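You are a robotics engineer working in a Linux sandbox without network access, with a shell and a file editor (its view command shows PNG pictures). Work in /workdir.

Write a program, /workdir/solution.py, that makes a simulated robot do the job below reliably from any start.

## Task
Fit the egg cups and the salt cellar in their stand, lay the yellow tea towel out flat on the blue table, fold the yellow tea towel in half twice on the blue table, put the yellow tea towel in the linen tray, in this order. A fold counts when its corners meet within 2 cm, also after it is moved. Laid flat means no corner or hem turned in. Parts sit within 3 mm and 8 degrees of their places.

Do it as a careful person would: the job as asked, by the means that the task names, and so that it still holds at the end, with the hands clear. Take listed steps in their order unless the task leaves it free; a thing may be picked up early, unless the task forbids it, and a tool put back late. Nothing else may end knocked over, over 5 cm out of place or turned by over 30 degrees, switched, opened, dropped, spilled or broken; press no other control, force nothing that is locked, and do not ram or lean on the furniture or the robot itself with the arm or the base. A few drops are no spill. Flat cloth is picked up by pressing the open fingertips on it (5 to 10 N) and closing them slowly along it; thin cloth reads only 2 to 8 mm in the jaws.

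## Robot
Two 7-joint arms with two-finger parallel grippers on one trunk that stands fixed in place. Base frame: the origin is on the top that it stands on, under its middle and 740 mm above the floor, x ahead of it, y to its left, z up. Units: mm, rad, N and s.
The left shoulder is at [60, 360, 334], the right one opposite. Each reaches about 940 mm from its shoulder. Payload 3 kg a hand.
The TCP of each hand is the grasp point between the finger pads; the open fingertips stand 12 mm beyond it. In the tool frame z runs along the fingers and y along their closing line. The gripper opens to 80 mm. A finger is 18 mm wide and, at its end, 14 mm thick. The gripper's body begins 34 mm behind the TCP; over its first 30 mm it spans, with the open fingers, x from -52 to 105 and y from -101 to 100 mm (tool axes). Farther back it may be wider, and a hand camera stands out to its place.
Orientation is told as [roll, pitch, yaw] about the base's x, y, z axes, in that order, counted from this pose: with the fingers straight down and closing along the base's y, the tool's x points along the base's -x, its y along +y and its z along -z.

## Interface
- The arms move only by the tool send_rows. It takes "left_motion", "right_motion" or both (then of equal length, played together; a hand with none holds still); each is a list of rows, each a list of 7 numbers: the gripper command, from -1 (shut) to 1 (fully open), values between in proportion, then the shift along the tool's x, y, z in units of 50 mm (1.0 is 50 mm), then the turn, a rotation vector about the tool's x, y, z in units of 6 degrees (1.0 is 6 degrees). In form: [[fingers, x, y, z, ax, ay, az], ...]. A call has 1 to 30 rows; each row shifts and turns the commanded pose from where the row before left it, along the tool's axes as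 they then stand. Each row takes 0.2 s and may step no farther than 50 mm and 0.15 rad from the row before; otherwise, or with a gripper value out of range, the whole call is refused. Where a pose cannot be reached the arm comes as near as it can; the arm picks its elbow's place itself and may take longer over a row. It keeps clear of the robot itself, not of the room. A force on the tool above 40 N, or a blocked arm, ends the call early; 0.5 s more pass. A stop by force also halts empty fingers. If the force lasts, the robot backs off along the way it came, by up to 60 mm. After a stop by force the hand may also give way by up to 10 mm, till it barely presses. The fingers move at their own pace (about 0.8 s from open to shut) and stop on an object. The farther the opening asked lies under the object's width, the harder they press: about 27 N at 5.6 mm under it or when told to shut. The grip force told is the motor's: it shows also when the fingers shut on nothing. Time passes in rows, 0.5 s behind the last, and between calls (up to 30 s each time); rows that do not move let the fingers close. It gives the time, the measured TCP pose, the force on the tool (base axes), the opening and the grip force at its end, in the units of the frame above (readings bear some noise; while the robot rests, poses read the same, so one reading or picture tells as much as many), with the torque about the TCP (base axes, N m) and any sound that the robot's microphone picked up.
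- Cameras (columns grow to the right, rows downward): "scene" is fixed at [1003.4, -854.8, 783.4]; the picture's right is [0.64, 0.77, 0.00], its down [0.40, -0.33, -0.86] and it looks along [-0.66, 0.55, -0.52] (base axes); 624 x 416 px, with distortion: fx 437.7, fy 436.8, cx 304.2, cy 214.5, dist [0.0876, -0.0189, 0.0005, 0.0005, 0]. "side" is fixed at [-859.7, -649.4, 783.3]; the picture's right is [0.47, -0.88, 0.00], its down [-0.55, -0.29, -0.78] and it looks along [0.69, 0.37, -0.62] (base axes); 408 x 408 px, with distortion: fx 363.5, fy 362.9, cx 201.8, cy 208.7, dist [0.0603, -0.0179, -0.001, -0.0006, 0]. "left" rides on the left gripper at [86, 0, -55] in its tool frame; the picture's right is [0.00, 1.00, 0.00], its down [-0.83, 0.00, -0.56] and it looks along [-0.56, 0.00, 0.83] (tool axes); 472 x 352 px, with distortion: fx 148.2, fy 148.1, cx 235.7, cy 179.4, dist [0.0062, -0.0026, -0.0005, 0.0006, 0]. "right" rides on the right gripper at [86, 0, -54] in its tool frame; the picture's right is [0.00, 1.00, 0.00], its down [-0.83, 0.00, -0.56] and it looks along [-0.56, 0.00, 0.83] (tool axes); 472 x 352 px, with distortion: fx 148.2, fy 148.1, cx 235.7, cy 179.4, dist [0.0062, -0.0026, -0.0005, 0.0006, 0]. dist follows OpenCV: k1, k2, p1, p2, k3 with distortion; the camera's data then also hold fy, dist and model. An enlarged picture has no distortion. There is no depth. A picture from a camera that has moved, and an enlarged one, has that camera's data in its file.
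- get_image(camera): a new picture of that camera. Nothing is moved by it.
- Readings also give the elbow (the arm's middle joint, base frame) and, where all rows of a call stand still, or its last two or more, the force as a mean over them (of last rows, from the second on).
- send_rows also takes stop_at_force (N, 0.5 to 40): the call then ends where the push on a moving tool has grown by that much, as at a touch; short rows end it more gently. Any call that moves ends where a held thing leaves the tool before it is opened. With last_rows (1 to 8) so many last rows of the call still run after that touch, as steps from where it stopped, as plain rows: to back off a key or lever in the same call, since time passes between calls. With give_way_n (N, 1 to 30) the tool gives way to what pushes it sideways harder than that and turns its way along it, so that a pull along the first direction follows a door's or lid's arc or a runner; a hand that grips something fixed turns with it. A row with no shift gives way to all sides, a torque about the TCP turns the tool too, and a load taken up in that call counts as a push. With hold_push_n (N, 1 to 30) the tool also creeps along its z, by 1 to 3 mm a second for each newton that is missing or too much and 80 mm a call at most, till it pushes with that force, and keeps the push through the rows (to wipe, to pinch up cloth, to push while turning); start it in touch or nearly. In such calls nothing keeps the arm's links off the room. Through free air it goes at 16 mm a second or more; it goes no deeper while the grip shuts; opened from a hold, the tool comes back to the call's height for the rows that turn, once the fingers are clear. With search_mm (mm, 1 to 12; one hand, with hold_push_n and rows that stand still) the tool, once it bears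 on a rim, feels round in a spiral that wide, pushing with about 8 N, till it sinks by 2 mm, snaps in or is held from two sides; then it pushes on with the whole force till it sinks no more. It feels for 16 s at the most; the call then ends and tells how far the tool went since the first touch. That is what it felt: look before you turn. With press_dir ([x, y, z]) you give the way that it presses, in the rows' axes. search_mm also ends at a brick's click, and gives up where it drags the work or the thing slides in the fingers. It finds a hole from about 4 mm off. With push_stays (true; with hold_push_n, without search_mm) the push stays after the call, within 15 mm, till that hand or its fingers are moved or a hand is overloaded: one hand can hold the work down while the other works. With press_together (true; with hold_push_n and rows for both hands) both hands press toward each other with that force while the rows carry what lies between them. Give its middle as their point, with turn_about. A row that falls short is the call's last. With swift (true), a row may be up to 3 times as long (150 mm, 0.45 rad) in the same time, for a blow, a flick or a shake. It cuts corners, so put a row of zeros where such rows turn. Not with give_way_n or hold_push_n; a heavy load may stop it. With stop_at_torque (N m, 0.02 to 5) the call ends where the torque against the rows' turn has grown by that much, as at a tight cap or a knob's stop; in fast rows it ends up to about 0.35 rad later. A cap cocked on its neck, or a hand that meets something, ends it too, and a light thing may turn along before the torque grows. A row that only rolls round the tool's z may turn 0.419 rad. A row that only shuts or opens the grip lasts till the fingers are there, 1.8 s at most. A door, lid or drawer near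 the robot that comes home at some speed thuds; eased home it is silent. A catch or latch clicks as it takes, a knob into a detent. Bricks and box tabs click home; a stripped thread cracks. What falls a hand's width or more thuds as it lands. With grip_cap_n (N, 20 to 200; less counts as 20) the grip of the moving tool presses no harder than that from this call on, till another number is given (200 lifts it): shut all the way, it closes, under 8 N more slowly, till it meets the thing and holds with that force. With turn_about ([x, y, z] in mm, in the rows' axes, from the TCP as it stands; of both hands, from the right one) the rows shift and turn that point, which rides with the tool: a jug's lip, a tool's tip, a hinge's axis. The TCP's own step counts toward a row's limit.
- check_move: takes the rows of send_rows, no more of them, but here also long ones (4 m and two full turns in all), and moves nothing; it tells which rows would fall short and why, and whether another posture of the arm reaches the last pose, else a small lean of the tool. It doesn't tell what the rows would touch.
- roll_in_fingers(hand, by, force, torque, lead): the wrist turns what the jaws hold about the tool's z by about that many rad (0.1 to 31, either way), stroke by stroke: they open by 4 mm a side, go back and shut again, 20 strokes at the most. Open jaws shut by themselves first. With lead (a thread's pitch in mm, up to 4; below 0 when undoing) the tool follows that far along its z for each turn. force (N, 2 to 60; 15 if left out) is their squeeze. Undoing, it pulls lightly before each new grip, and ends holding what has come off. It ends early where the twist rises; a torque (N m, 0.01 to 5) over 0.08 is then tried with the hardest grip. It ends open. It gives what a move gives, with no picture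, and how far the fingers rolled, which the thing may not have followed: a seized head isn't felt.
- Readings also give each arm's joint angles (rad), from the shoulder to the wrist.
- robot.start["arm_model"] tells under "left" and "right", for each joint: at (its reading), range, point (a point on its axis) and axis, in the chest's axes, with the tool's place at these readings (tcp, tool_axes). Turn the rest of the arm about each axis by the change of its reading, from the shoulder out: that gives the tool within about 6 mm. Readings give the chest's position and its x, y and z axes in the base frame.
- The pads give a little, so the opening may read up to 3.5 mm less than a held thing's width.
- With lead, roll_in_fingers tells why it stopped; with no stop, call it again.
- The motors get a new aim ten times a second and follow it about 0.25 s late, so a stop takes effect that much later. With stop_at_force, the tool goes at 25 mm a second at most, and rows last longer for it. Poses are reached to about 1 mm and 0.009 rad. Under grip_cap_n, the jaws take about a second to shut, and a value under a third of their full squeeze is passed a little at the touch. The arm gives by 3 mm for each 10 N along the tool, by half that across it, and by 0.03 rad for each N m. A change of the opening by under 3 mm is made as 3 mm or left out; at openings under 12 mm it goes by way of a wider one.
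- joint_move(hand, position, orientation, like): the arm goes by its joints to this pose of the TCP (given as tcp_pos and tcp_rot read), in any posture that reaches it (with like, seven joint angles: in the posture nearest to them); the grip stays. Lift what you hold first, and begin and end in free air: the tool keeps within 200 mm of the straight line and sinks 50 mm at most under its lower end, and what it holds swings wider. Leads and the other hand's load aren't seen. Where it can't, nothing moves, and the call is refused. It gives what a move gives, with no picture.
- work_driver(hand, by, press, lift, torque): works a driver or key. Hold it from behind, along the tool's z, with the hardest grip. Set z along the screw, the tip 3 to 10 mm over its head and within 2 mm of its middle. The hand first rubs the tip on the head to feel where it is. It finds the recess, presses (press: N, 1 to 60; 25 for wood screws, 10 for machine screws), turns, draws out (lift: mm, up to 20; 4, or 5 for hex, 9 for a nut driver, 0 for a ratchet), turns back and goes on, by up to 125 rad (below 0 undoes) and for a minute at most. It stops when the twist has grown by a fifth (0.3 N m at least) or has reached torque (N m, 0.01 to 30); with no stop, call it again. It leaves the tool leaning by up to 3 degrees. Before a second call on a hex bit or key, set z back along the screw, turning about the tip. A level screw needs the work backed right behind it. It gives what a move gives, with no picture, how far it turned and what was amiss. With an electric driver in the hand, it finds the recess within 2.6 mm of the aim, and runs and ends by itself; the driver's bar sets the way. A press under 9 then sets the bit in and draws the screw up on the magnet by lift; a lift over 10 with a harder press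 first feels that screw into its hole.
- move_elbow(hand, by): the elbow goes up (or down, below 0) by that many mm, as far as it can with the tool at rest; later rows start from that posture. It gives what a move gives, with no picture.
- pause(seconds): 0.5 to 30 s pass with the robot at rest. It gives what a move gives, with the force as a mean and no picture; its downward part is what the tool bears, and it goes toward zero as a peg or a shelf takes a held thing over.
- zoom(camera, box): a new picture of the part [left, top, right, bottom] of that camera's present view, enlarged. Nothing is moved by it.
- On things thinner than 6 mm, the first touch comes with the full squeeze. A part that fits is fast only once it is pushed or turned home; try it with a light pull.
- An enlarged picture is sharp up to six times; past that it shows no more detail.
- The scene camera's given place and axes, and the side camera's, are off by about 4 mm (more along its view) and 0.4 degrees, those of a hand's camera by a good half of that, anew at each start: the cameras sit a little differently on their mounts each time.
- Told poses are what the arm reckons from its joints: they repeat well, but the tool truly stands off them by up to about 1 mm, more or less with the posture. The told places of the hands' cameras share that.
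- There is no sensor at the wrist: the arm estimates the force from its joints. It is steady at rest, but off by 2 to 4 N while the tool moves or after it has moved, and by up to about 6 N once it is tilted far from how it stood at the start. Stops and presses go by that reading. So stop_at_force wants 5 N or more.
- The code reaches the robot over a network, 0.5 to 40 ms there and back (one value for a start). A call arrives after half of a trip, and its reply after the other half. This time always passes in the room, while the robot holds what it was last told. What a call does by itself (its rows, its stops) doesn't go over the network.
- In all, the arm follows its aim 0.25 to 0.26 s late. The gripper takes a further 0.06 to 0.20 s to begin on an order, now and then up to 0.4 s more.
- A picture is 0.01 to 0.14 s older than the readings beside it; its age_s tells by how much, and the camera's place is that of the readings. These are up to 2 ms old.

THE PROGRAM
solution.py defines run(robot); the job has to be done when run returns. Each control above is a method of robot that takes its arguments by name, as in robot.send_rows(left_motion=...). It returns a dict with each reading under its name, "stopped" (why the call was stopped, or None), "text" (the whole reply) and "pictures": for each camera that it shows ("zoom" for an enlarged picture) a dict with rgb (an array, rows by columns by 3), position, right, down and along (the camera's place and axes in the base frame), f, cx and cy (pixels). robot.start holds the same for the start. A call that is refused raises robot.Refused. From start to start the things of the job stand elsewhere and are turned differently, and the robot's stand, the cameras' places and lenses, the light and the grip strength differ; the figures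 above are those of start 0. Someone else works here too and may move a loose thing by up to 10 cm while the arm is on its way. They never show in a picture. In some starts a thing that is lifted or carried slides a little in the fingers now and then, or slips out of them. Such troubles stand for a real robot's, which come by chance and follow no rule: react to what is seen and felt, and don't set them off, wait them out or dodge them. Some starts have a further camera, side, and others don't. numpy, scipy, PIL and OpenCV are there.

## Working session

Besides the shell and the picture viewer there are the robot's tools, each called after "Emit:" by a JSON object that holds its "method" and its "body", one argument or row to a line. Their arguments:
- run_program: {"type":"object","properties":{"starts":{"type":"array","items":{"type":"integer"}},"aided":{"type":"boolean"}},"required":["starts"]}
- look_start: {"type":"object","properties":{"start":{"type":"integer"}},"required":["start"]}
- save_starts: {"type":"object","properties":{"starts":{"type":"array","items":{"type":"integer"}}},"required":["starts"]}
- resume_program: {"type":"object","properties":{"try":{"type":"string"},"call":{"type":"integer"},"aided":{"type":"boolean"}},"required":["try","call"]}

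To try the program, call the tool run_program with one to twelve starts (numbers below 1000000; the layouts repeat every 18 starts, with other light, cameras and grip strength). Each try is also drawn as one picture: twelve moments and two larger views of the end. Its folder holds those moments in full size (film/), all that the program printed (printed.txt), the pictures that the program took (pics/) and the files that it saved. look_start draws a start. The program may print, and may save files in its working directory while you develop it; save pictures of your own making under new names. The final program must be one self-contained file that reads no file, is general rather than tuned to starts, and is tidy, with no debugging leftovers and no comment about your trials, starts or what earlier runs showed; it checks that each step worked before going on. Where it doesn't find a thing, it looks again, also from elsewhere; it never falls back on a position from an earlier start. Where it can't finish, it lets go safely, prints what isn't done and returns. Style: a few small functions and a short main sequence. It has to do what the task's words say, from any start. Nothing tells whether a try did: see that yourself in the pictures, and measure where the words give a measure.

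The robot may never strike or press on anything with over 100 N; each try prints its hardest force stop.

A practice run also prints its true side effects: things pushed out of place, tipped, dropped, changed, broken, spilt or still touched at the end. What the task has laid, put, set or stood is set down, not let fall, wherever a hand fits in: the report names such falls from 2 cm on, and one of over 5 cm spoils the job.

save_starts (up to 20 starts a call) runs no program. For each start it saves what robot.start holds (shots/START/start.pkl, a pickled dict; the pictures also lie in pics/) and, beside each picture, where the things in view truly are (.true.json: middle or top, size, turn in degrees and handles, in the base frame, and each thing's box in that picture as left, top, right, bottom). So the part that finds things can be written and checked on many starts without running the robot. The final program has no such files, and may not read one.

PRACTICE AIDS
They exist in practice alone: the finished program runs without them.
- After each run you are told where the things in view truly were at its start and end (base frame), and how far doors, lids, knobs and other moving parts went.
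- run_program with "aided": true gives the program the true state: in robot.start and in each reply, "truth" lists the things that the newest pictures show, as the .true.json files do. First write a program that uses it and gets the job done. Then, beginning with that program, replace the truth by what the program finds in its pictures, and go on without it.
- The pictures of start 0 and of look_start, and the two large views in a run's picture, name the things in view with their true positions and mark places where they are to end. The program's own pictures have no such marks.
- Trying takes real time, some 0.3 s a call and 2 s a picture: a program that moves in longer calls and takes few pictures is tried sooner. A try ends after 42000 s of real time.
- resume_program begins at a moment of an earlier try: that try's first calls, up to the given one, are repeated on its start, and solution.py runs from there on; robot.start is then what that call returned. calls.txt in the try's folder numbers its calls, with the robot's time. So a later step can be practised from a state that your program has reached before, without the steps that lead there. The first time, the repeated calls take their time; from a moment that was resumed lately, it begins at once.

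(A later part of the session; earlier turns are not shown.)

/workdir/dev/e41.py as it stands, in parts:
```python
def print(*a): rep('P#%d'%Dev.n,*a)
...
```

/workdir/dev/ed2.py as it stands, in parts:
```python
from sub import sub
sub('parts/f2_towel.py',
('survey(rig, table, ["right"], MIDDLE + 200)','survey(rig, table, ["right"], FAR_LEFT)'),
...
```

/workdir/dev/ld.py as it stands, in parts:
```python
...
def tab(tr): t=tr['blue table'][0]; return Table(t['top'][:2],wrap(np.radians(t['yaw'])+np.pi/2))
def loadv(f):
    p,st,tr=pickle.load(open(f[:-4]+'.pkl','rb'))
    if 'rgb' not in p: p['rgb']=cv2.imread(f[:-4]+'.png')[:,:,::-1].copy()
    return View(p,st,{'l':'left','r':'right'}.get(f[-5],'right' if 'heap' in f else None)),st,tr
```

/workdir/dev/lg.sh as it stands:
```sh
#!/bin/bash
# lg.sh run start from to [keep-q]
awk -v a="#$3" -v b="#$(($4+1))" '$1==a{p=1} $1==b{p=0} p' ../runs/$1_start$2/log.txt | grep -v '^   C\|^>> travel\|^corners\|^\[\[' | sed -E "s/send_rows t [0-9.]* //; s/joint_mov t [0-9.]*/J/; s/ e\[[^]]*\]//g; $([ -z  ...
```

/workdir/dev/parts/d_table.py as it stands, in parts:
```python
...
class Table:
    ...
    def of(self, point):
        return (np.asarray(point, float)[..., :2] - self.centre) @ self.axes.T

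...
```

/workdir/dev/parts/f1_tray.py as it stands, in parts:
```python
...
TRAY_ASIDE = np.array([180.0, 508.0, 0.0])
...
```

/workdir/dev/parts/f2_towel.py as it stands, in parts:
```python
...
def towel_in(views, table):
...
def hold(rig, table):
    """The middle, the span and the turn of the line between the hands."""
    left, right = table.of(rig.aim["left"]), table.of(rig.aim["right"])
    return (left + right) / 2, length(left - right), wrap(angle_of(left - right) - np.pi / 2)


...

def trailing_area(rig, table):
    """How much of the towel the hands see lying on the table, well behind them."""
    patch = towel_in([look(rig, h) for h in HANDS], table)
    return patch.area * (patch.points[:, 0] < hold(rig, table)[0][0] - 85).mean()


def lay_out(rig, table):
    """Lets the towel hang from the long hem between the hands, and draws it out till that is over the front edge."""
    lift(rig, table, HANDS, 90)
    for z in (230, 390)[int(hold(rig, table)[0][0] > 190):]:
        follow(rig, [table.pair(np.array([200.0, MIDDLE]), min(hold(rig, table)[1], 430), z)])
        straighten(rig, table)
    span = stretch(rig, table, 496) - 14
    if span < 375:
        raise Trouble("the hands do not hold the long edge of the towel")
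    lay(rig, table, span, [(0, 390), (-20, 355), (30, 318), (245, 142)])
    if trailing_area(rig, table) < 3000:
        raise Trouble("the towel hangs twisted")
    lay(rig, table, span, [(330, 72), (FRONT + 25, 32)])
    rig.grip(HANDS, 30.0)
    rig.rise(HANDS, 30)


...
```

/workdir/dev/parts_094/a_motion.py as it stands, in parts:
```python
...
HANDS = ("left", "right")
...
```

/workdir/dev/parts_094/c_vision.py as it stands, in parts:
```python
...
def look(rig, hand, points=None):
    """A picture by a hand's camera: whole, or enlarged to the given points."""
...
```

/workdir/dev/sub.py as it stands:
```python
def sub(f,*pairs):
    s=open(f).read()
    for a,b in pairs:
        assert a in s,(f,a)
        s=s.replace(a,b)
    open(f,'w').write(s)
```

View /workdir/dev/v.png

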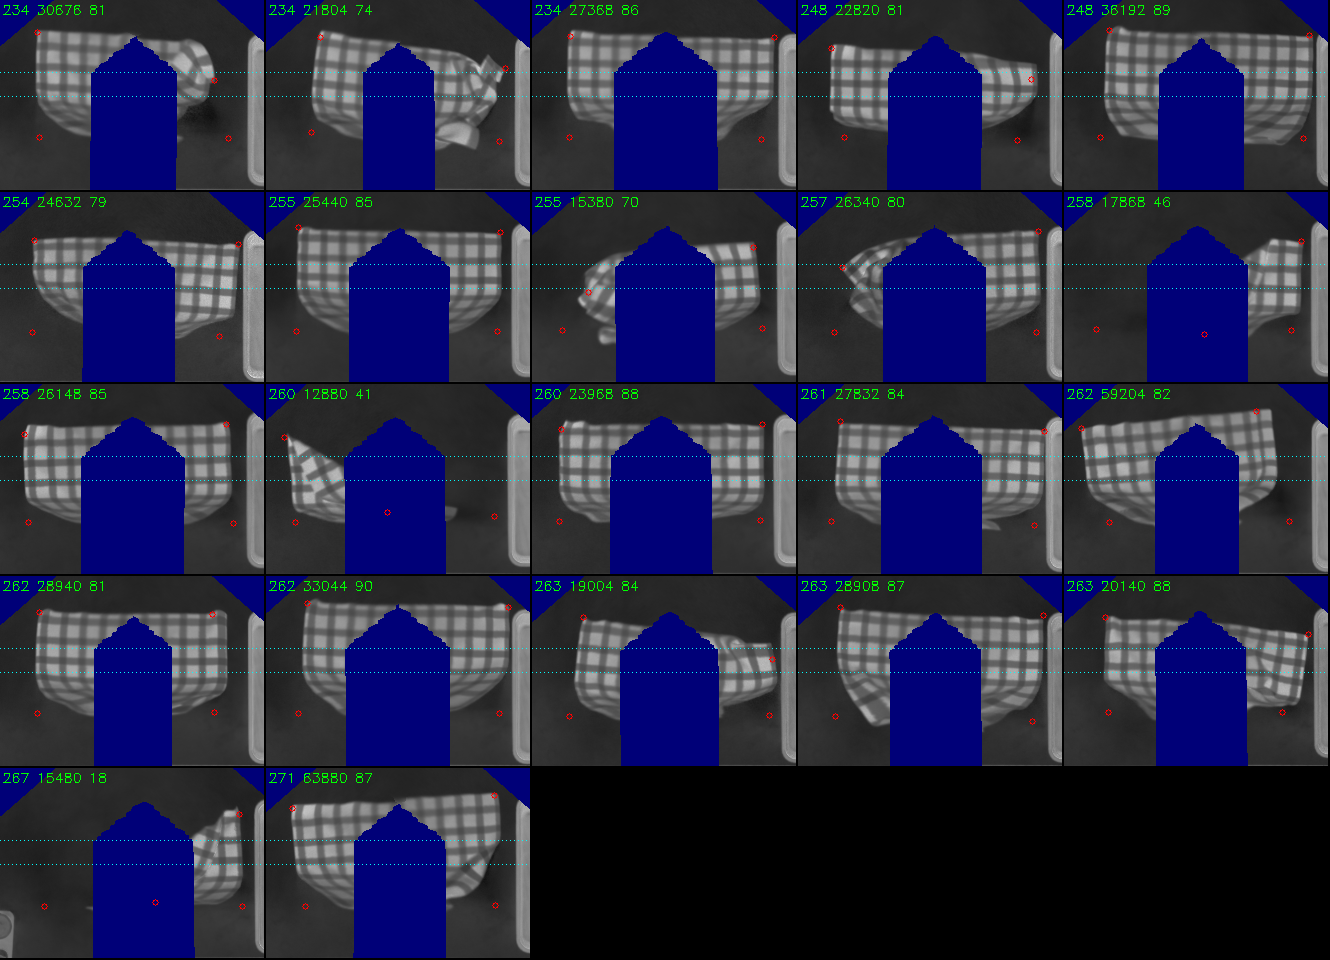

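```bash
cd /workdir/dev; cat > ed3.py <<'E'
from sub import sub
sub('parts/f2_towel.py',
('''def trailing_area(rig, table):
    """How much of the towel the hands see lying on the table, well behind them."""
    patch = towel_in([look(rig, h) for h in HANDS], table)
    return patch.area * (patch.points[:, 0] < hold(rig, table)[0][0] - 85).mean()
''','''def trailing_area(rig, table, hand):
    """How much of the towel a hand sees lying on the table, well behind it."""
    with contextlib.suppress(Trouble):
        patch = towel_in([look(rig, hand)], table)
        return patch.area * (patch.points[:, 0] < table.of(rig.aim[hand])[0] - 85).mean()
    return 0.0
'''),
('if trailing_area(rig, table) < 3000:','if min(trailing_area(rig, table, h) for h in HANDS) < 2500:'))
E
python3 ed3.py; cat > t107.py <<'E'
from ld import *
import re
for d in sorted(glob.glob('/workdir/runs/095_start*/')):
    L=open(d+'log.txt').read()
    for m in re.finditer(r'#\d+ (s\d+_trailing_area_l)\n#\d+ (s\d+_trailing_area_r)\nREP trail (\S+)',L):
        V=[loadv(d+f+'.png') for f in m.groups()[:2]]; tr=V[0][2]; T=tab(tr); T.tray=(TRAY_ASIDE[:2],0.0); t=tr['egg cup stand'][0]; T.stand=np.array(t['centre'][:2]),np.radians(t['yaw']); o=[]
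        for v in V:
            try: p=towel_in([v[0]],T); o.append(int(p.area*(p.points[:,0]<160).mean()))
            except Trouble: o.append(0)
        print(d[-4:-1],o,end='; ')
E
python3 t107.py; echo; ./lg.sh 095 263 455 500 "" 210 | grep -v '^>>' | cut -c1-210
```

```text
234 [16656, 30940]; 234 [21880, 25092]; 234 [27688, 25508]; 248 [16224, 22880]; 248 [35624, 30660]; 254 [23600, 20768]; 255 [25416, 26376]; 255 [15484, 7196]; 257 [25600, 11316]; 258 [17844, 0]; 258 [22120, 25980]; 260 [0, 12728]; 260 [24304, 24548]; 261 [26000, 21300]; 262 [24672, 34732]; 262 [27412, 29204]; 262 [33076, 27116]; 263 [15048, 18332]; 263 [28351, 27124]; 263 [20628, 22108]; 267 [15507, 0]; 271 [32432, 31787]; 
#455 r [299 40 19 95 0.1 -0.1] F[0,0,3] w43.7/0.1 
#456 r [299 40 19 95 0.1 -0.1] F[0,0,3] w43.7/0.1 
#457 r [328 42 18 90 -0.2 -0.3] F[-1,1,3] w43.7/0.1 
#458 r [329 42 57 90 -0.1 -0.2] F[0,1,0] w43.7/0.1 
#459 r [328 43 109 90 -0.1 -0.2] F[1,1,-1] w43.7/0.1 
#460 J r [-29 -849 459 239 -0.0 0.2] F[1,1,-1] w43.7/0.0 
#461 J l [178 514 350 -90 0.1 -0.1] F[-1,0,0] w24.2/0.0 
#462 s69_see_tray_l
tray [185,513,0] err [-3.9,2.8,0.1]
#463 J l [183 399 128 -179 -0.1 0.1] F[0,2,0] w24.2/0.0 
#464 l [185 399 52 -179 -0.2 0.1] F[-1,1,-1] w32.4/0.0 
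#465 l [184 400 29 -179 -0.1 0.1] F[1,1,0] w32.4/0.1 
#466 l [184 400 29 -179 0.0 -0.2] F[0,0,0] w3.9/29 
#467 l [152 365 29 -99 0.2 -0.0] F[0,2,-1] w3.9/29 
#468 l [117 94 30 -90 0.1 -0.1] F[-1,2,1] w3.9/30 
#469 l [117 94 30 -90 0.1 -0.1] F[-1,2,1] w19.9/0.1 
#470 l [116 94 159 -90 0.1 -0.0] F[1,1,0] w19.9/0.0 
#471 J l [120 94 350 -90 -0.0 -0.3] F[-1,1,0] w19.9/0.1 
#472 s70_see_tray_l
tray [6,101,90] err [4.6,-1.5,-0.0]
REP tray #472 [2,103,90]
#473 l [189 316 300 -90 -0.1 0.0] F[0,0,0] w19.9/0.1 
#474 J r [190 -114 299 -269 0.0 -0.3] F[0,0,-1] w43.7/0.1 
#475 l [189 315 300 -89 0.1 0.3] F[0,0,0] w19.9/0.1 r [190 -115 300 89 0.0 0.3] F[0,0,0] w43.7/0.0 
#476 move_elbo t 789 l [189 314 300 -89 0.1 0.3] F[0,0,0] w19.9/0.1 
#477 s71_twice_folded_l
#478 s72_twice_folded_r
REP sv#478 A0.23 [179,235,185,216] m3
REP DR G13 x[0,11,0,8] y[0,-1,6,-1] z[1,1,3,8] [[136,175],[163,-2]]
#479 J r [-29 -850 459 239 -0.1 0.3] F[1,1,-1] w43.7/0.1 
#480 l [184 6.6 200 -0.0 0.0 0.3] F[0,1,2] w19.9/0.1 
#481 l [184 7.5 100 7.3 -0.0 0.1] F[-1,1,0] w41.7/0.1 
#482 l [184 6.6 44 7.3 -0.4 5.4] F[-1,2,1] w41.7/0.1 
#483 l [184 6.2 17 7.3 -0.4 5.4] F[-1,2,2] w41.7/0.1 
#484 l [184 6.6 16 7.3 -0.4 5.4] F[-1,2,2] w41.7/0.0 
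#485 l [184 6.4 15 7.3 -0.4 5.3] F[-1,2,4] w41.7/0.0 
#486 l [184 6.6 15 7.3 -0.4 5.0] F[-1,-1,6] w42.1/1.0 
#487 l [182 28 15 7.3 -0.6 5.2] F[-2,0,4] w7.4/3.5 
#488 l [182 27 17 7.3 -0.6 5.4] F[-2,1,3] w3.9/29 
#489 l [181 28 33 7.4 -0.7 5.3] F[1,1,0] w3.5/27 
REP ptak l3.5/27
#490 J r [383 47 125 -270 -42 -0.1] F[1,1,2] w43.7/0.0 
#491 r [418 47 53 90 -42 0.0] F[1,0,2] w79.6/0.1 
#492 r [360 47 -0.0 90 -42 0.2] F[1,0,0] w80.0/0.0 
#493 r [360 47 8.5 90 -42 0.1] F[4,1,-4] w80.0/0.9 stopped in row 6 (right hand): the force on the tool passed its limit at 57 N (the reading
REP !57 N  #493 grip_edge
#494 r [360 47 8.5 90 -42 -0.3] F[3,1,-4] w80.0/0.9 stopped in row 4 (right hand): the force on the tool passed its limit at 60 N (the reading
REP !60 N  #494 grip_edge
#495 r [359 47 7.6 90 -42 -0.3] F[5,1,-7] w80.0/0.6 stopped in row 4 (right hand): the force on the tool passed its limit at 59 N (the reading
REP !59 N  #495 grip_edge
#496 r [358 47 7.4 90 -43 -0.4] F[5,1,-8] w80.0/0.6 stopped in row 4 (right hand): the force on the tool passed its limit at 50 N (the reading
REP !50 N  #496 grip_edge
#497 r [358 47 7.1 90 -43 -0.3] F[5,3,-6] w80.0/0.6 stopped in row 4 (right hand): the force on the tool passed its limit at 55 N (the reading
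REP !55 N  #497 grip_edge
REP P#497 Beginning again with the towel, because a hand cannot get to its place
#498 r [363 47 3.2 90 -42 -0.2] F[0,2,0] w68.2/0.5 stopped in row 1 (right hand): the force on the tool passed its limit at 57 N (the reading
REP !57 N  #498 drop_towel
#499 r [362 46 4.1 90 -42 0.0] F[10,4,-13] w71.0/7.8 stopped in row 3 (right hand): the force on the tool passed its limit at 64 N (the reading
REP !64 N  #499 drop_towel
#500 r [361 46 5.1 89 -43 -0.0] F[0,0,-2] w74.5/0.2 stopped in row 2 (right hand): the force on the tool passed its limit at 47 N (the reading
REP !47 N  #500 drop_towel
```

```bash
cd /workdir/dev; wc -l parts/*.py; cat parts/f2_towel.py
```

```text
   241 parts/a_motion.py
    99 parts/b_arm.py
   130 parts/c_vision.py
   129 parts/d_table.py
   170 parts/e1_reach.py
   274 parts/e2_parts.py
   309 parts/e3_fit.py
    66 parts/f1_tray.py
   722 parts/f2_towel.py
    74 parts/g_main.py
  2214 total


# ---------------------------------------------------------------- seeing the towel

TOWEL = np.array([351.0, 511.0])
FRONT, NEAR_HEM = TABLE_HALF[0], 8.0
MIDDLE, FLAPS_MIDDLE, FAR_LEFT = 100.0, 90.0, 235.0
EDGE_BLUR = 4.5
RELAYS = 12
NEAR_CORNER, FAR_CORNER = {"left": 0, "right": 3}, {"left": 1, "right": 2}
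FLAP_WAYS = {"left": (0.9, 0.45), "right": (0.9, -0.45)}


class Patch:
    """The points of the table's frame that the towel covers. Corners go: near left, far left, far right, near right."""

    def __init__(self, grid, mask, colour):
        self.points = grid[mask]
        self.area = mask.sum() * (grid[1, 0, 0] - grid[0, 0, 0]) ** 2
        if self.area < 1500:
            raise Trouble("the towel is not to be seen")
        rim = mask & ~ndimage.binary_erosion(mask)
        kernel = disc(int(36 / (grid[1, 0, 0] - grid[0, 0, 0]))).astype(np.float32)
        cover = cv2.filter2D(mask.astype(np.float32), -1, kernel / kernel.sum(), borderType=cv2.BORDER_CONSTANT)
        self.edge, self.angles = grid[rim], 2 * np.pi * cover[rim]
        self.tips = np.array([self.farthest(way) for way in QUARTERS])
        self.turn = angle_of(across(self.tips[2:].sum(0) - self.tips[:2].sum(0)))
        self.corners = np.array([self.corner(tip, way) for tip, way in zip(self.tips, QUARTERS)])
        self.near, self.far = self.corners[[0, 3]].mean(0), self.corners[[1, 2]].mean(0)
        self.curls, self.sides = length(self.tips - self.corners), length(self.corners - np.roll(self.corners, 1, axis=0))
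        slope = np.dot(np.dstack(np.gradient(ndimage.gaussian_filter(colour[..., 1], 1)))[mask], [1, 1j])
        self.weave = slope ** 4 / np.maximum(abs(slope), 1e-6) ** 2

    def farthest(self, way, sharpness=0.0, costs=0.0):
        """The point of the edge that lies farthest along a way, with a gain for being pointed, and less its cost."""
        return self.edge[np.argmax(self.edge @ unit(way) - sharpness * self.angles - costs)]

    def corner(self, tip, way):
        """Where the two edges beside a tip would meet."""
        local = turned(self.edge - tip, -self.turn) * way
        beside = (local > -20) & (abs(local[:, ::-1] + 55) < 30)
        return tip + turned(way * (local * beside).sum(0) / np.maximum(beside.sum(0), 1), self.turn)

    def inward(self, tip):
        return unit(self.points[length(self.points - tip) < 50].mean(0) - tip)

    def brink(self, point, inward):
        """Where the line along which a way leads in through a point crosses the edge."""
        beside = self.edge[abs((self.edge - point) @ across(inward)) < 10] - point
        return point + inward * np.percentile((beside @ inward)[beside @ inward < 40], 50)

    def checks(self, point):
        """The way that the checks run round a point, as a complex number of four times that angle."""
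        return np.exp(1j * np.angle(self.weave[length(self.points - point) < 42].sum()))

    def misfits(self, size):
        """How far the corners lie from those of such a rectangle, as much of it as is over the table."""
        corners = self.corners.copy()
        for far, near in ((1, 0), (2, 3)):
            side, over = corners[far] - corners[near], max(self.tips[far, 0], corners[far, 0]) > FRONT - 7
            corners[far] += unit(side) * max(0.0, size[0] - length(side)) * over
        corners, ideal = corners - corners.mean(0), QUARTERS * size / 2
        turn = np.arctan2((across(ideal) * corners).sum(), (ideal * corners).sum())
        return length(turned(ideal, turn) - corners)

    def misfit(self, size):
        return self.misfits(size).max()

    def flaws(self):
        """How much is amiss at each corner of the towel, laid out."""
        return np.maximum(self.misfits(TOWEL), self.curls + 2)

    def is_gathered(self):
        return self.misfit(TOWEL) > 26 or self.sides[::2].mean() < TOWEL[1] - 22

    def is_flat(self):
        whole = (self.sides > np.tile(TOWEL[::-1], 2) - 12).all() and self.area > 0.95 * TOWEL.prod()
        return whole and self.flaws().max() < 9.5 and self.tips[:, 0].max() < FRONT - 4


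def towel_in(views, table):
    grid = lattice((-160, -330), (FRONT - 1, 560), 2.0)
    colour, seen = top_view(views, lifted(table.at(grid), 3.0))
    free = seen & (inside(grid, *table.tray, TRAY_HALF + (18, 5)) < 0) & (inside(table.at(grid), *table.stand, STAND.half) < -8)
    yellow = (free & (colour[..., 1] > 0.6) & (colour[..., 2] > 0.25)).astype(np.uint8)
    cloth = (free & (colour[..., 1] > 0.25)).astype(np.uint8) & cv2.dilate(yellow, disc(14))
    return Patch(grid, main_part(cv2.morphologyEx(cloth, cv2.MORPH_OPEN, disc(1)), yellow), colour)


def front_edge(view, table):
    """A point of the table's front edge, from where a view shows it bare; or None."""
    grid = lattice((FRONT - 26, -260), (FRONT + 26, 460), 1.0)[:, ::6]
    colour, seen = view.sample(lifted(table.at(grid)))
    grid, warmth = grid[:, seen.all(0)], colour[:, seen.all(0), 1]
    inner, outer = warmth[:6].mean(0), warmth[-6:].mean(0)
    bare = (inner < inner.min(initial=0.1) + 0.15) & (outer > inner + 0.35)
    if bare.sum() > 6:
        widths = np.clip((outer - warmth)[:, bare] / (outer - inner)[bare], 0, 1).sum(0)
        return np.median(grid[0, bare] + np.outer(widths - EDGE_BLUR, (1, 0)), axis=0)
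    return None


def towel_on_table(rig, table, hands=HANDS):
    """The towel, as those hands see it from where they are."""
    views = []
    for h in hands:
        y = table.of(rig.aim[h])[1]
        field = [(x, y + SIDE[h] * dy) for x in (-110, 400) for dy in (-215 if len(hands) > 1 else -290, 150)]
        views.append(look(rig, h, lifted(table.at(field))))
        views[-1].position[:2] -= turned(rig.camera_error[h], rig.aim[h][3])
    points = [point for point in (front_edge(view, table) for view in views) if point is not None]
    if len(points) == 2 and points[0][1] - points[1][1] > 300:
        table.set_front(*points)
    return towel_in(views, table)


def check_cameras(rig, table):
    """Finds how far off the hands' cameras see the towel under them, from two looks with a quarter turn between."""
    first = dict(rig.aim)
    windows = {h: lifted(lattice(p[:2] - 60, p[:2] + 60, 1.0), 3.0) for h, p in first.items()}

    def checks():
        return {h: look(rig, h, w[::20, ::20].reshape(-1, 3)).sample(w)[0][..., 1].copy() for h, w in windows.items()}

    before = checks()
    rig.go({h: [table.pose(h, table.of(p), p[2], p[3] - table.angle + np.pi / 2)] for h, p in first.items()})
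    for h, after in checks().items():
        match = cv2.matchTemplate(after, before[h][14:-14, 14:-14], cv2.TM_CCOEFF_NORMED)
        weights = np.maximum(0, match - match.max() + 0.02)
        shift = turned(np.array(ndimage.center_of_mass(weights)) - 14, -first[h][3])
        if match.max() > 0.7:
            rig.camera_error[h] = -(shift + across(shift)) / 2
    rig.go({h: [p] for h, p in first.items()})


def survey(rig, table, hands=HANDS, middle=MIDDLE, spread=215.0):
    """Looks down on the towel from over its two ends."""
    lift(rig, table, hands, 130)
    goals = {h: [table.pose(h, (190, middle + spread * SIDE[h]), 300, -SIDE[h] * np.pi / 2)] for h in hands}
    away = [h for h in hands if length((rig.aim[h] - goals[h][0])[:2]) > 450 or length(rig.aim[h][4:]) > 0.3]
    if 0 < len(away) < len(hands):
        rig.go({OTHER[away[0]]: goals[OTHER[away[0]]]})
    for h in away:
        hover(rig, table, h, table.of(goals[h][0]), 300, -SIDE[h] * np.pi / 2)
    rig.go(goals)
    straighten(rig, table, hands)
    return towel_on_table(rig, table, hands)


def survey_laid(rig, table):
    """Looks down on the towel; when it first lies spread out, the hands' cameras are checked on it."""
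    patch = survey(rig, table)
    if patch.area < 0.8 * TOWEL.prod() or all(error.any() for error in rig.camera_error.values()):
        return patch
    check_cameras(rig, table)
    return towel_on_table(rig, table)


def towel_in_heap(rig, table):
    """The towel as the right hand sees it beside the table."""
    grid = lattice((-400, -1300), (420, -450), 3.0)
    colour, seen = look(rig, "right").sample(lifted(table.at(grid), 6.0))
    colour = colour - np.median(colour[seen], axis=0) * [0, 1, 1]
    yellow = (seen & (colour[..., 1] > 0.05) & (colour[..., 2] > 0.2)).astype(np.uint8)
    yellow = cv2.morphologyEx(yellow, cv2.MORPH_OPEN, disc(1))
    return Patch(grid, main_part(cv2.morphologyEx(yellow, cv2.MORPH_CLOSE, disc(6)), yellow), colour)


# ---------------------------------------------------------------- handling the towel

def pinch(rig, table, spots, opening, layers=1, roll=0.0, sweep=0.0, wary=False, rise=39.0):
    """Presses the open fingertips on the cloth, closes them slowly and lifts it a little. Tells which hands missed.

    Each hand has a spot: its point, and the way along which it closes. With roll, the finger that this way
    points from is the lower one; with sweep, the other one does that much more of the closing. Fingers that have
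    shut while rubbing on the table often hold feebly, and are shut anew just above it. Near its own foot an arm
    is stiff and chatters on cloth, so it presses less there.
    """
    poses, above, drift, depths = {}, {}, {}, {}
    for h, (point, way) in spots.items():
        yaw = wrap(angle_of(way) + np.pi / 2, rig.aim[h][3] - table.angle, np.pi)
        poses[h], above[h] = table.pose(h, point, 15, yaw), [table.pose(h, point, 100, yaw)]
        poses[h][2] = tip_drop(poses[h]) + 3.0 + 1.2 * layers
        poses[h][4:] += roll * way @ table.axes
        drift[h] = lifted(sweep / 2 * way @ table.axes)
        depths[h] = np.interp(length(point - table.of(SHOULDER[h])), (250, 410, 440), (1.1, 1.7, 2.3))
        rig.opening[h] = opening
    rig.go(above)
    rig.raise_elbows(poses)
    if wary:
        rig.move({h: [p] for h, p in poses.items()}, stop_at_force=10.0)
    else:
        rig.come_down({h: shifted(p, dz=25) for h, p in poses.items()})
        rig.move({h: [p] for h, p in poses.items()}, step=6.0)
    for less in (0.0, 0.6, 1.2):
        widths = {h: [*np.linspace(rig.opening[h], min(rig.opening[h], 12), 7)[1:], 0, 0] for h in poses}
        stopped = rig.press({h: depth - less for h, depth in depths.items()}) or rig.jaws(widths, drift)
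        if not stopped or max(map(rig.width, poses)) < 12:
            break
    rig.opening.update(dict.fromkeys(poses, 0.0))
    rig.rise(poses, 3)
    for _ in range(2):
        slack = [h for h in poses if rig.width(h) > 1.2 and not rig.holds(h, 12.0)]
        if slack:
            rig.jaws({h: [rig.width(h) + 4.5] for h in slack})
            rig.grip(slack, 0.0)
    rig.rise(poses, rise)
    return [h for h in poses if not rig.holds(h, 2.8)]


def on_bare_table(table, point):
    """The nearest point at which the fingers are clear of the front edge and of the tray."""
    return np.minimum(point, (FRONT - 12, table.tray[0][1] - TRAY_HALF[1] - 48))


def out_of_reach(table, hand, points):
    """By how much points are too near to an arm or too far from it, or too near to the stand or the front edge."""
    from_foot, from_stand = [length(points - table.of(point)) for point in (SHOULDER[hand], table.stand[0])]
    return np.max([abs(from_foot - 470) - 280, 175 - from_stand, 10 * (points[:, 0] > FRONT - 8)], axis=0)


def pinch_tip(rig, table, hand, patch, tip, depth, wish):
    """Takes a pointed end of the towel by one of its two hems, with the hand's heading as near to a wish as may be."""
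    inward, angle = patch.inward(tip), patch.angles[length(patch.edge - tip).argmin()]
    point = on_bare_table(table, tip + depth * inward)
    yaws = [angle_of(inward) + side * angle / 2 + back for side in (-1, 1) for back in (0, np.pi)]
    yaw = min(yaws, key=lambda y: strain(hand, table.pose(hand, point, 15, y)) + abs(wrap(y - wish)))
    way = across(heading(yaw)) * np.sign(across(heading(yaw)) @ inward)
    rig.opening[hand] = 50.0
    rig.go({hand: [table.pose(hand, point, 130, yaw)]})
    return not pinch(rig, table, {hand: (point, way)}, 50.0, roll=0.025)


def take_tip(rig, table, hand, way, middle, patch=None, toward=None):
    """Takes the end of the towel that lies farthest along a way, a little deeper after each miss."""
    for depth in (24.0, 28.0, 33.0, 39.0):
        patch = patch or survey(rig, table, [hand], middle)
        tip = patch.farthest(way, 22.0, 3 * out_of_reach(table, hand, patch.edge))
        if pinch_tip(rig, table, hand, patch, tip, depth, -SIDE[hand] * np.pi / 2 if toward is None else angle_of(toward - tip)):
            return
        let_go(rig, table, [hand])
        patch = None
    raise Trouble("a corner of the towel cannot be picked up")


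def hold(rig, table):
    """The middle, the span and the turn of the line between the hands."""
    left, right = table.of(rig.aim["left"]), table.of(rig.aim["right"])
    return (left + right) / 2, length(left - right), wrap(angle_of(left - right) - np.pi / 2)


def check_hold(rig, hands=HANDS):
    if not all(rig.holds(h) for h in hands):
        raise Trouble("the towel slipped out of the fingers")


def stretch(rig, table, most):
    """Draws the hands apart till the towel is taut. Tells their span."""
    centre, span, turn = hold(rig, table)
    z = rig.aim["left"][2]
    rig.move({h: [p] for h, p in table.pair(centre, span + 10, z, turn).items()}, step=3.0)
    rig.move({h: [p] for h, p in table.pair(centre, most, z, turn).items()}, step=10.0, stop_at_force=6.0)
    check_hold(rig)
    return hold(rig, table)[1]


def lay(rig, table, span, profile, y=MIDDLE, step=32.0):
    """Takes the hands, side by side, through a list of x and z."""
    follow(rig, [table.pair(np.array([x, y]), span, z) for x, z in profile], step)
    check_hold(rig)


def let_go(rig, table, hands=HANDS, opening=40.0, away=(0.0, 0.0)):
    """Lowers the hands that hold the towel, opens them, draws them away and lifts them."""
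    held = [h for h in hands if rig.holds(h) and rig.aim[h][2] > 46]
    if held:
        rig.go({h: [np.r_[p[:3], rig.aim[h][3], p[4:]]] for h in held
                for p in [table.pose(h, table.of(rig.aim[h]), 45, rig.aim[h][3] - table.angle)]}, step=30.0)
    rig.grip(hands, opening)
    if any(away):
        rig.shift(hands, *np.array(away) @ table.axes, 15, step=24.0)
    lift(rig, table, hands, 130)


# ---------------------------------------------------------------- laying the towel out

def fetch_towel(rig, table):
    """Takes the towel from its heap, by the end that is nearest to the blue table, and draws it onto that."""
    hand = "right"
    foot = table.of(SHOULDER[hand])
    for attempt in range(6):
        spot = np.array([20.0 - 60 * (attempt % 3), -830.0])
        if not hover(rig, table, hand, spot, 330, angle_of(spot - foot)):
< truncated lines 306-441 >
...le("the towel hangs twisted")
    lay(rig, table, span, [(330, 72), (FRONT + 25, 32)])
    rig.grip(HANDS, 30.0)
    rig.rise(HANDS, 30)


def pinch_corners(rig, table, patch, ends, beside=14, depths=(0, 5, 12)):
    """Takes the long hem that far beside a corner with each of these hands. One that misses tries again, farther in."""
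    along = {h: unit(patch.tips[3 - k] - patch.tips[k]) for h, k in ends.items()}
    inward, hands = {h: across(along[h]) * (-1) ** k for h, k in ends.items()}, list(ends)
    for deeper in depths:
        points = {h: patch.tips[ends[h]] + along[h] * (beside + deeper) + inward[h] * (18 + deeper) for h in hands}
        spots = {h: (on_bare_table(table, points[h]), inward[h]) for h in hands}
        rig.go({h: [table.pose(h, spots[h][0], 130, angle_of(along[h]))] for h in hands})
        hands = pinch(rig, table, spots, 50.0 + deeper, roll=0.025)
        if not hands:
            return True
        let_go(rig, table, hands)
        patch = survey(rig, table, hands)
    let_go(rig, table)
    return False


def relay_by_diagonal(rig, table, patch, sound):
    """Hangs the towel from the far corner on its sound side and from the opposite one, so that the others fall open."""
    other = OTHER[sound]
    if pinch_corners(rig, table, patch, {sound: FAR_CORNER[sound]}):
        rig.shift([sound], *np.array([-45.0, -55 * SIDE[sound]]) @ table.axes, 30)
        if pinch_corners(rig, table, patch, {other: NEAR_CORNER[other]}, depths=(9, 5, 12)):
            lay_flaps(rig, table, stretch_diagonal(rig, table, 470))
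            lay_out_by_flap(rig, table, other)


def stroke(rig, table, patch, ends, within, draw_to=None):
    """Strokes shut fingers out to that far within corners. There they press down or, without a halt, draw those to an x."""
    paths = {}
    for h, k in ends.items():
        points = patch.corners[k] - np.outer((within + 46, within + 12, within), turned(unit(QUARTERS[k]), patch.turn))
        if draw_to is not None:
            way = max(patch.corners[k, 0] - draw_to, 12.0)
            points = np.vstack([points, points[-1] - np.outer((12, way, way + 12), (1, 0))]) + (4, 0)
        last = table.pose(h, points[-1], 15, -SIDE[h] * np.pi / 2)
        paths[h] = [np.r_[table.at(point), tip_drop(last) + z, last[3:]] for point, z in zip(points, (11, 9, 3.5, -0.8, -0.8, 7))]
    rig.opening.update(dict.fromkeys(ends, 0.0))
    rig.go({h: [table.pose(h, table.of(path[0]), 100, -SIDE[h] * np.pi / 2)] for h, path in paths.items()})
    rig.come_down({h: path[0] for h, path in paths.items()})
    if not rig.move({h: path[1:] for h, path in paths.items()}, step=7.5) and draw_to is None:
        rig.press(dict.fromkeys(ends, 1.1))
    rig.rise(ends, 35)
    rig.opening.update(dict.fromkeys(ends, 40.0))
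    lift(rig, table, ends, 130)


def smooth_out(rig, table):
    """Draws the towel in over the front edge, which opens its hem, and presses down curled corners. Tells how it lies."""
    patch = survey(rig, table)
    for _ in range(2):
        if patch.area > 0.55 * TOWEL.prod() and patch.tips[:, 0].max() > FRONT - 5 and patch.corners[::3, 0].max() > NEAR_HEM + 5:
            stroke(rig, table, patch, NEAR_CORNER, 30, NEAR_HEM)
            patch = survey_laid(rig, table)
    if patch.is_flat() or patch.flaws().max() > 21 or patch.curls.max() < 5:
        return patch
    for ends in (FAR_CORNER, NEAR_CORNER):
        curled = {h: k for h, k in ends.items() if patch.curls[k] > 5}
        if curled:
            stroke(rig, table, patch, curled, 6)
    return survey(rig, table)


def flatten(rig, table, patch, way, from_scratch):
    """Lays the towel out flat, however it lies on the table. While it is not, it is turned over and laid out anew."""
    fresh, held, turns = None, True, 0
    if from_scratch or patch.area < 0.85 * TOWEL.prod() or patch.misfit(TOWEL) > 45:
        hold_corners(rig, table, patch, way)
        fresh = choose_flap(rig, table)
        lay_out_by_flap(rig, table, fresh)
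    for _ in range(RELAYS):
        patch = smooth_out(rig, table)
        if patch.is_flat():
            return patch
        if patch.area < 0.7 * TOWEL.prod():
            break
        if turns > (0 if patch.is_gathered() else 2):
            sound = min(HANDS, key=lambda h: patch.curls[FAR_CORNER[h]] - 10 * (h == fresh))
            relay_by_diagonal(rig, table, patch, sound)
            fresh, turns = OTHER[sound], 0
        else:
            held, turns = pinch_corners(rig, table, patch, NEAR_CORNER if held else FAR_CORNER, 31), turns + 1
            if held:
                lay_out(rig, table)
    raise Trouble("the towel does not lie flat")


# ---------------------------------------------------------------- folding the towel and putting it away

ONCE_FOLDED, TWICE_FOLDED = np.array([257.0, 355.0]), np.array([256.0, 179.0])
SLANT = 0.13
TRAY_BEHIND = np.array([3.0, 95.0, np.pi / 2])


def pinch_middle(rig, table, patch):
    """Takes the flat towel by the line that halves it, with the left hand near and the right one far."""
    way, hands = unit(patch.far - patch.near), HANDS
    ends = {"left": patch.brink(patch.near, way), "right": patch.brink(patch.far, -way)}
    follow(rig, [table.pair((patch.near + patch.far) / 2, TOWEL[0] - 28, 200, turn) for turn in (0.4, 0.8, 1.2, 1.57)])
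    for inset in (14, 18, 22):
        hands = pinch(rig, table, {h: (ends[h] + SIDE[h] * inset * way, across(way)) for h in hands}, 58.0)
        if not hands:
            return
        let_go(rig, table, hands, 58.0)
    raise Trouble("the towel cannot be picked up by its middle")


def hang_over_edge(rig, pair, centre, turn, z, y):
    """Takes the towel, hanging, out beyond the front edge, and turns it to face that. pair gives the hands' poses."""
    rig.raise_elbows()
    out = np.array([FRONT + 55, y])
    follow(rig, [pair(centre + (out - centre) * k * k, z, turn * (1 - k)) for k in np.linspace(0, 1, 7)[1:]], 40.0)
    rig.raise_elbows()
    check_hold(rig)


def fold_once(rig, table, patch):
    """Lets the towel hang from its middle, and draws it in over the front edge till just one corner stands over."""
    pinch_middle(rig, table, patch)
    (centre, span, turn), y = hold(rig, table), max(table.of(holes_of(table.stand, CUP))[:, 1].max() + 292, -10.0)

    def pair(xy, z, turn):
        return table.pair(xy, span + 2, z, turn)

    follow(rig, [pair(centre, z, turn) for z in (128, 300)])
    hang_over_edge(rig, pair, centre, turn, 300, y + 30)
    follow(rig, [pair((FRONT + 55, y + 30), 135, 0.0)] + [pair((143, y) + out * heading(SLANT), z, SLANT)
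                                                          for out, z in ((215, 110), (72, 55), (20, 30), (0, 22))], 28.0)
    check_hold(rig)
    rig.grip(HANDS, 24.0)
    rig.shift(HANDS, *-36 * heading(SLANT + table.angle), 14, step=10.0)
    patch = survey(rig, table, middle=y + 10, spread=165.0)
    if patch.misfit(ONCE_FOLDED) > 10:
        raise Trouble("the first fold is not true")
    return patch


def edge_pose(table, x, y, z, opening):
    """A pose of the right hand from beyond the front edge, with the tip of its lower finger at that point."""
    xy = table.at((FRONT + x, y))
    p = pose(xy, z, wrist_yaw("right", xy, np.pi / 2 + table.angle), -0.74 * table.axes[0])
    return shifted(p, *axes_of(p) @ [0.0, opening / 2, -12.0])


def grip_edge(rig, table, y):
    """Takes all the layers of the edge that stands over, by their faces."""
    hand = "right"
    joints, costs = present_space(rig, table, hand).best_postures(edge_pose(table, 30, y, 90, 80)[None, None])
    if not np.isfinite(costs[0]) or not travel(rig, table, hand, joints[0]):
        raise Trouble("the right arm cannot get to the table's edge")
    rig.opening[hand] = 80.0
    rig.go({hand: [edge_pose(table, 64, y, 15, 80)]})
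    rig.go({hand: [edge_pose(table, x, y, -36, 80) for x in (53, 8)]}, step=15.0)
    rig.go({hand: [edge_pose(table, x, y, z, 80) for x, z in ((6, 3), (0, 8))]}, step=6.0)
    rig.jaws({hand: [70, 60, 50, 40, 30, 20, 12]}, {hand: axes_of(rig.aim[hand])[:, 1] / 2})
    rig.grip([hand], 0.0)


def take_right_edge(rig, table, patch, layers, inset):
    """Takes the folded towel by its right edge. The left hand scoops up the corner at which the fold ties its layers."""
    for deeper in (0, 4, -2, 8):
        rest(rig, table, "right")
        far, near = patch.corners[2:]
        along = unit(far - near)
        point = patch.brink(near + 22 * along, across(along)) + (9 + deeper) * across(along)
        rig.go({"left": [table.pose("left", point, 200, 0.0)]})
        if not pinch(rig, table, {"left": (point, across(along))}, 42.0, layers, roll=0.09, sweep=-1.0, rise=17.0):
            grip_edge(rig, table, far[1] + inset)
            break
        let_go(rig, table, ["left"], 24.0)
        patch = survey(rig, table, middle=patch.near[1], spread=165.0)
    check_hold(rig)
    return patch


def fold_again(rig, table, patch):
    """Carries the right edge of the doubled towel over onto its left one; the right hand turns over with it."""
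    near_left, far_left, _, near_right = take_right_edge(rig, table, patch, 2, 16.0).corners
    first, turn = dict(rig.aim), angle_of(-across(near_left - near_right))
    grips = {h: turned(table.of(first[h]) - near_right, -turn) for h in HANDS}
    ends = {"left": lifted(near_left + turned(grips["left"] * [1, -1] + (0, 16), turn), 22.0),
            "right": lifted(near_left + (grips["right"][0] + 3) * unit(far_left - near_left) - 13 * across(heading(turn)), 25.0)}
    shares = np.linspace(0, 1, 13)[1:]
    fullness = np.where(shares < 0.5, 1.4, 1.15)
    arch = 150 * (1 - abs(2 * shares - 1) ** fullness) ** (1 / fullness)
    paths = {}
    for h, lean in (("left", (0.0, 0.0)), ("right", (-0.65, 0.2))):
        last = pose(table.at(ends[h][:2]), ends[h][2], first[h][3], np.array(lean) @ table.axes)
        paths[h] = first[h] + shares[:, None] * (last - first[h])
        paths[h][:, 2] += arch * (0.92 if h == "left" else 1.0)
    paths["right"][:, 3] -= np.interp(shares, (0, 0.2, 0.7, 1), (0, 1.1, 1.7, 2.7))
    rig.go(paths, 24.0)
    check_hold(rig)
    rig.jaws({"left": [24.0], "right": [16.0]})
    away = np.r_[45 * table.axes[0], 15.0, 0.0, 0.25 * table.axes[0]]
    rig.go({"right": [rig.aim["right"] + away], "left": [shifted(rig.aim["left"], dz=30)]}, 14.0)
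    rest(rig, table, "left")
    return twice_folded(rig, table)


def twice_folded(rig, table):
    patch = survey(rig, table)
    if patch.misfit(TWICE_FOLDED) > 13:
        raise Trouble("the second fold is not true")
    return patch


def draw_to_edge(rig, table, patch):
    """Sets the fingertips on the folded towel, by its fold, and draws it along till that stands over the front edge."""
    hand, (far, near) = "right", patch.corners[2:]
    along = unit(far - near)
    low = table.pose(hand, near + 165 * along + 18 * across(along), 21, angle_of(across(along)))
    rig.opening[hand] = 44.0
    rig.go({hand: [shifted(low, dz=70)]})
    rig.go({hand: [low]}, step=18.0)
    rig.press({hand: 1.6})
    way = (FRONT + 48 - TWICE_FOLDED[0] - near[0]) * along @ table.axes
    rig.move({hand: [rig.aim[hand] + [*way, -0.3, -0.08, 0.0, 0.0]]}, step=5.0)
    rig.rise([hand], 40)


def load_tray(rig, table):
    """Brings the tray up behind the folded towel, lets that hang from its fold and draws it in over the rim."""
    slide_tray(rig, table, (135.0, 430.0, 0.1), (128.0, 425.0, 1.4), (45.0, 408.0, 1.4), (12.0, 260.0, 1.5), TRAY_BEHIND)
    take_right_edge(rig, table, twice_folded(rig, table), 3, 22.0)
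    (centre, span, turn), (middle, angle) = hold(rig, table), table.tray
    aside = 114 - span / 2

    def pair(xy, z, turn):
        way = heading(np.pi / 2 + turn)
        twist, lean = [np.interp(z, (35, 90, 190), values) for values in ((0.0, 0.3, 0.75), (0.22, 0.25, 0.25))]
        return {"left": table.pose("left", xy + way * span / 2, z, turn - np.pi / 2, True, -0.2 * way),
                "right": table.pose("right", xy - way * span / 2, z, turn - twist, True, lean * way + 0.2 * across(way))}

    follow(rig, [pair(centre + (-20, 70), 190, turn)], 30.0)
    hang_over_edge(rig, pair, centre + (-20, 70), turn, 190, middle[1] + aside)
    follow(rig, [pair((x, middle[1] + aside), z, 0.0) for x, z in ((FRONT + 55, 93), (FRONT - 10, 75), (270, 55), (190, 60))], 28.0)
    follow(rig, [pair(middle + turned((aside, inward), angle), z, angle - np.pi / 2)
                 for inward, z in ((-145, 75), (-80, 85), (10, 70), (49, 48), (62, 34))], 20.0)
    check_hold(rig)
    rig.jaws({"left": [30.0], "right": [56.0]})
    rig.rise(HANDS, 36)
    rig.shift(HANDS, *70 * table.axes[0], 80)


def towel_in_tray(view, table):
    """The towel in and round the tray, in the tray's frame. It is told from the wood by being less red."""
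    grid = lattice(-TRAY_HALF - 60, TRAY_HALF + 60, 1.5)
    colour, seen = top_view([view], lifted(table.at(table.tray[0] + turned(grid, table.tray[1])), TRAY_FLOOR + 4))
    red, warm, depth = colour[..., 1] - colour[..., 2], seen & (colour[..., 1] > 0.25), inside(grid, 0, 0, TRAY_HALF)
    yellow = cv2.morphologyEx((warm & (colour[..., 1] > 0.6) & (colour[..., 2] > 0.5)).astype(np.uint8), cv2.MORPH_OPEN, disc(3))
    wood = warm & (depth > 0) & (cv2.dilate(yellow, disc(12)) == 0)
    limit = 0.6 * np.median(red[yellow > 0]) + 0.4 * np.median(red[wood]) if yellow.any() else -np.inf
    cloth = (red < limit) & (warm | seen & (depth > 8)) | yellow
    return Patch(grid, main_part(cv2.morphologyEx(cloth, cv2.MORPH_OPEN, disc(2)), yellow), colour)


def check_tray(rig, table):
    rest(rig, table, "right")
    patch = towel_in_tray(see_tray(rig, table), table)
    if (abs(patch.points) > TRAY_HALF + 12).any():
        raise Trouble("the towel does not lie within the tray")
    return patch


def check_folds(patch):
    """A layer that has slid shows as a step at a corner of the open side, or as too wide a towel."""
    if patch.misfit(TWICE_FOLDED) > 9 or patch.curls[2:].max() > 10 or patch.sides[::2].max() > 186:
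        raise Trouble("the folds have not held")


def empty_tray(rig, table):
    """Draws the towel out of the tray, if it is there, and leaves it on the table."""
    for _ in range(3):
        rest(rig, table, "right")
        view = see_tray(rig, table)
        try:
            points = towel_in_tray(view, table).points
        except Trouble:
            return
        points = points[(abs(points) < TRAY_HALF - 35).all(1)]
        if len(points) < 100:
            return
        point = table.tray[0] + turned(nearest(points, points.mean(0)), table.tray[1])
        rig.go({"left": [table.pose("left", point, 170, -np.pi / 2)]})
        if not pinch(rig, table, {"left": (point, np.array([1.0, 0.0]))}, 50.0, layers=6, wary=True):
            rig.go({"left": [table.pose("left", xy, z, -np.pi / 2, True) for xy, z in ((point, 480), ((290, -60), 480), ((290, -60), 130))]})
        let_go(rig, table, ["left"])
```

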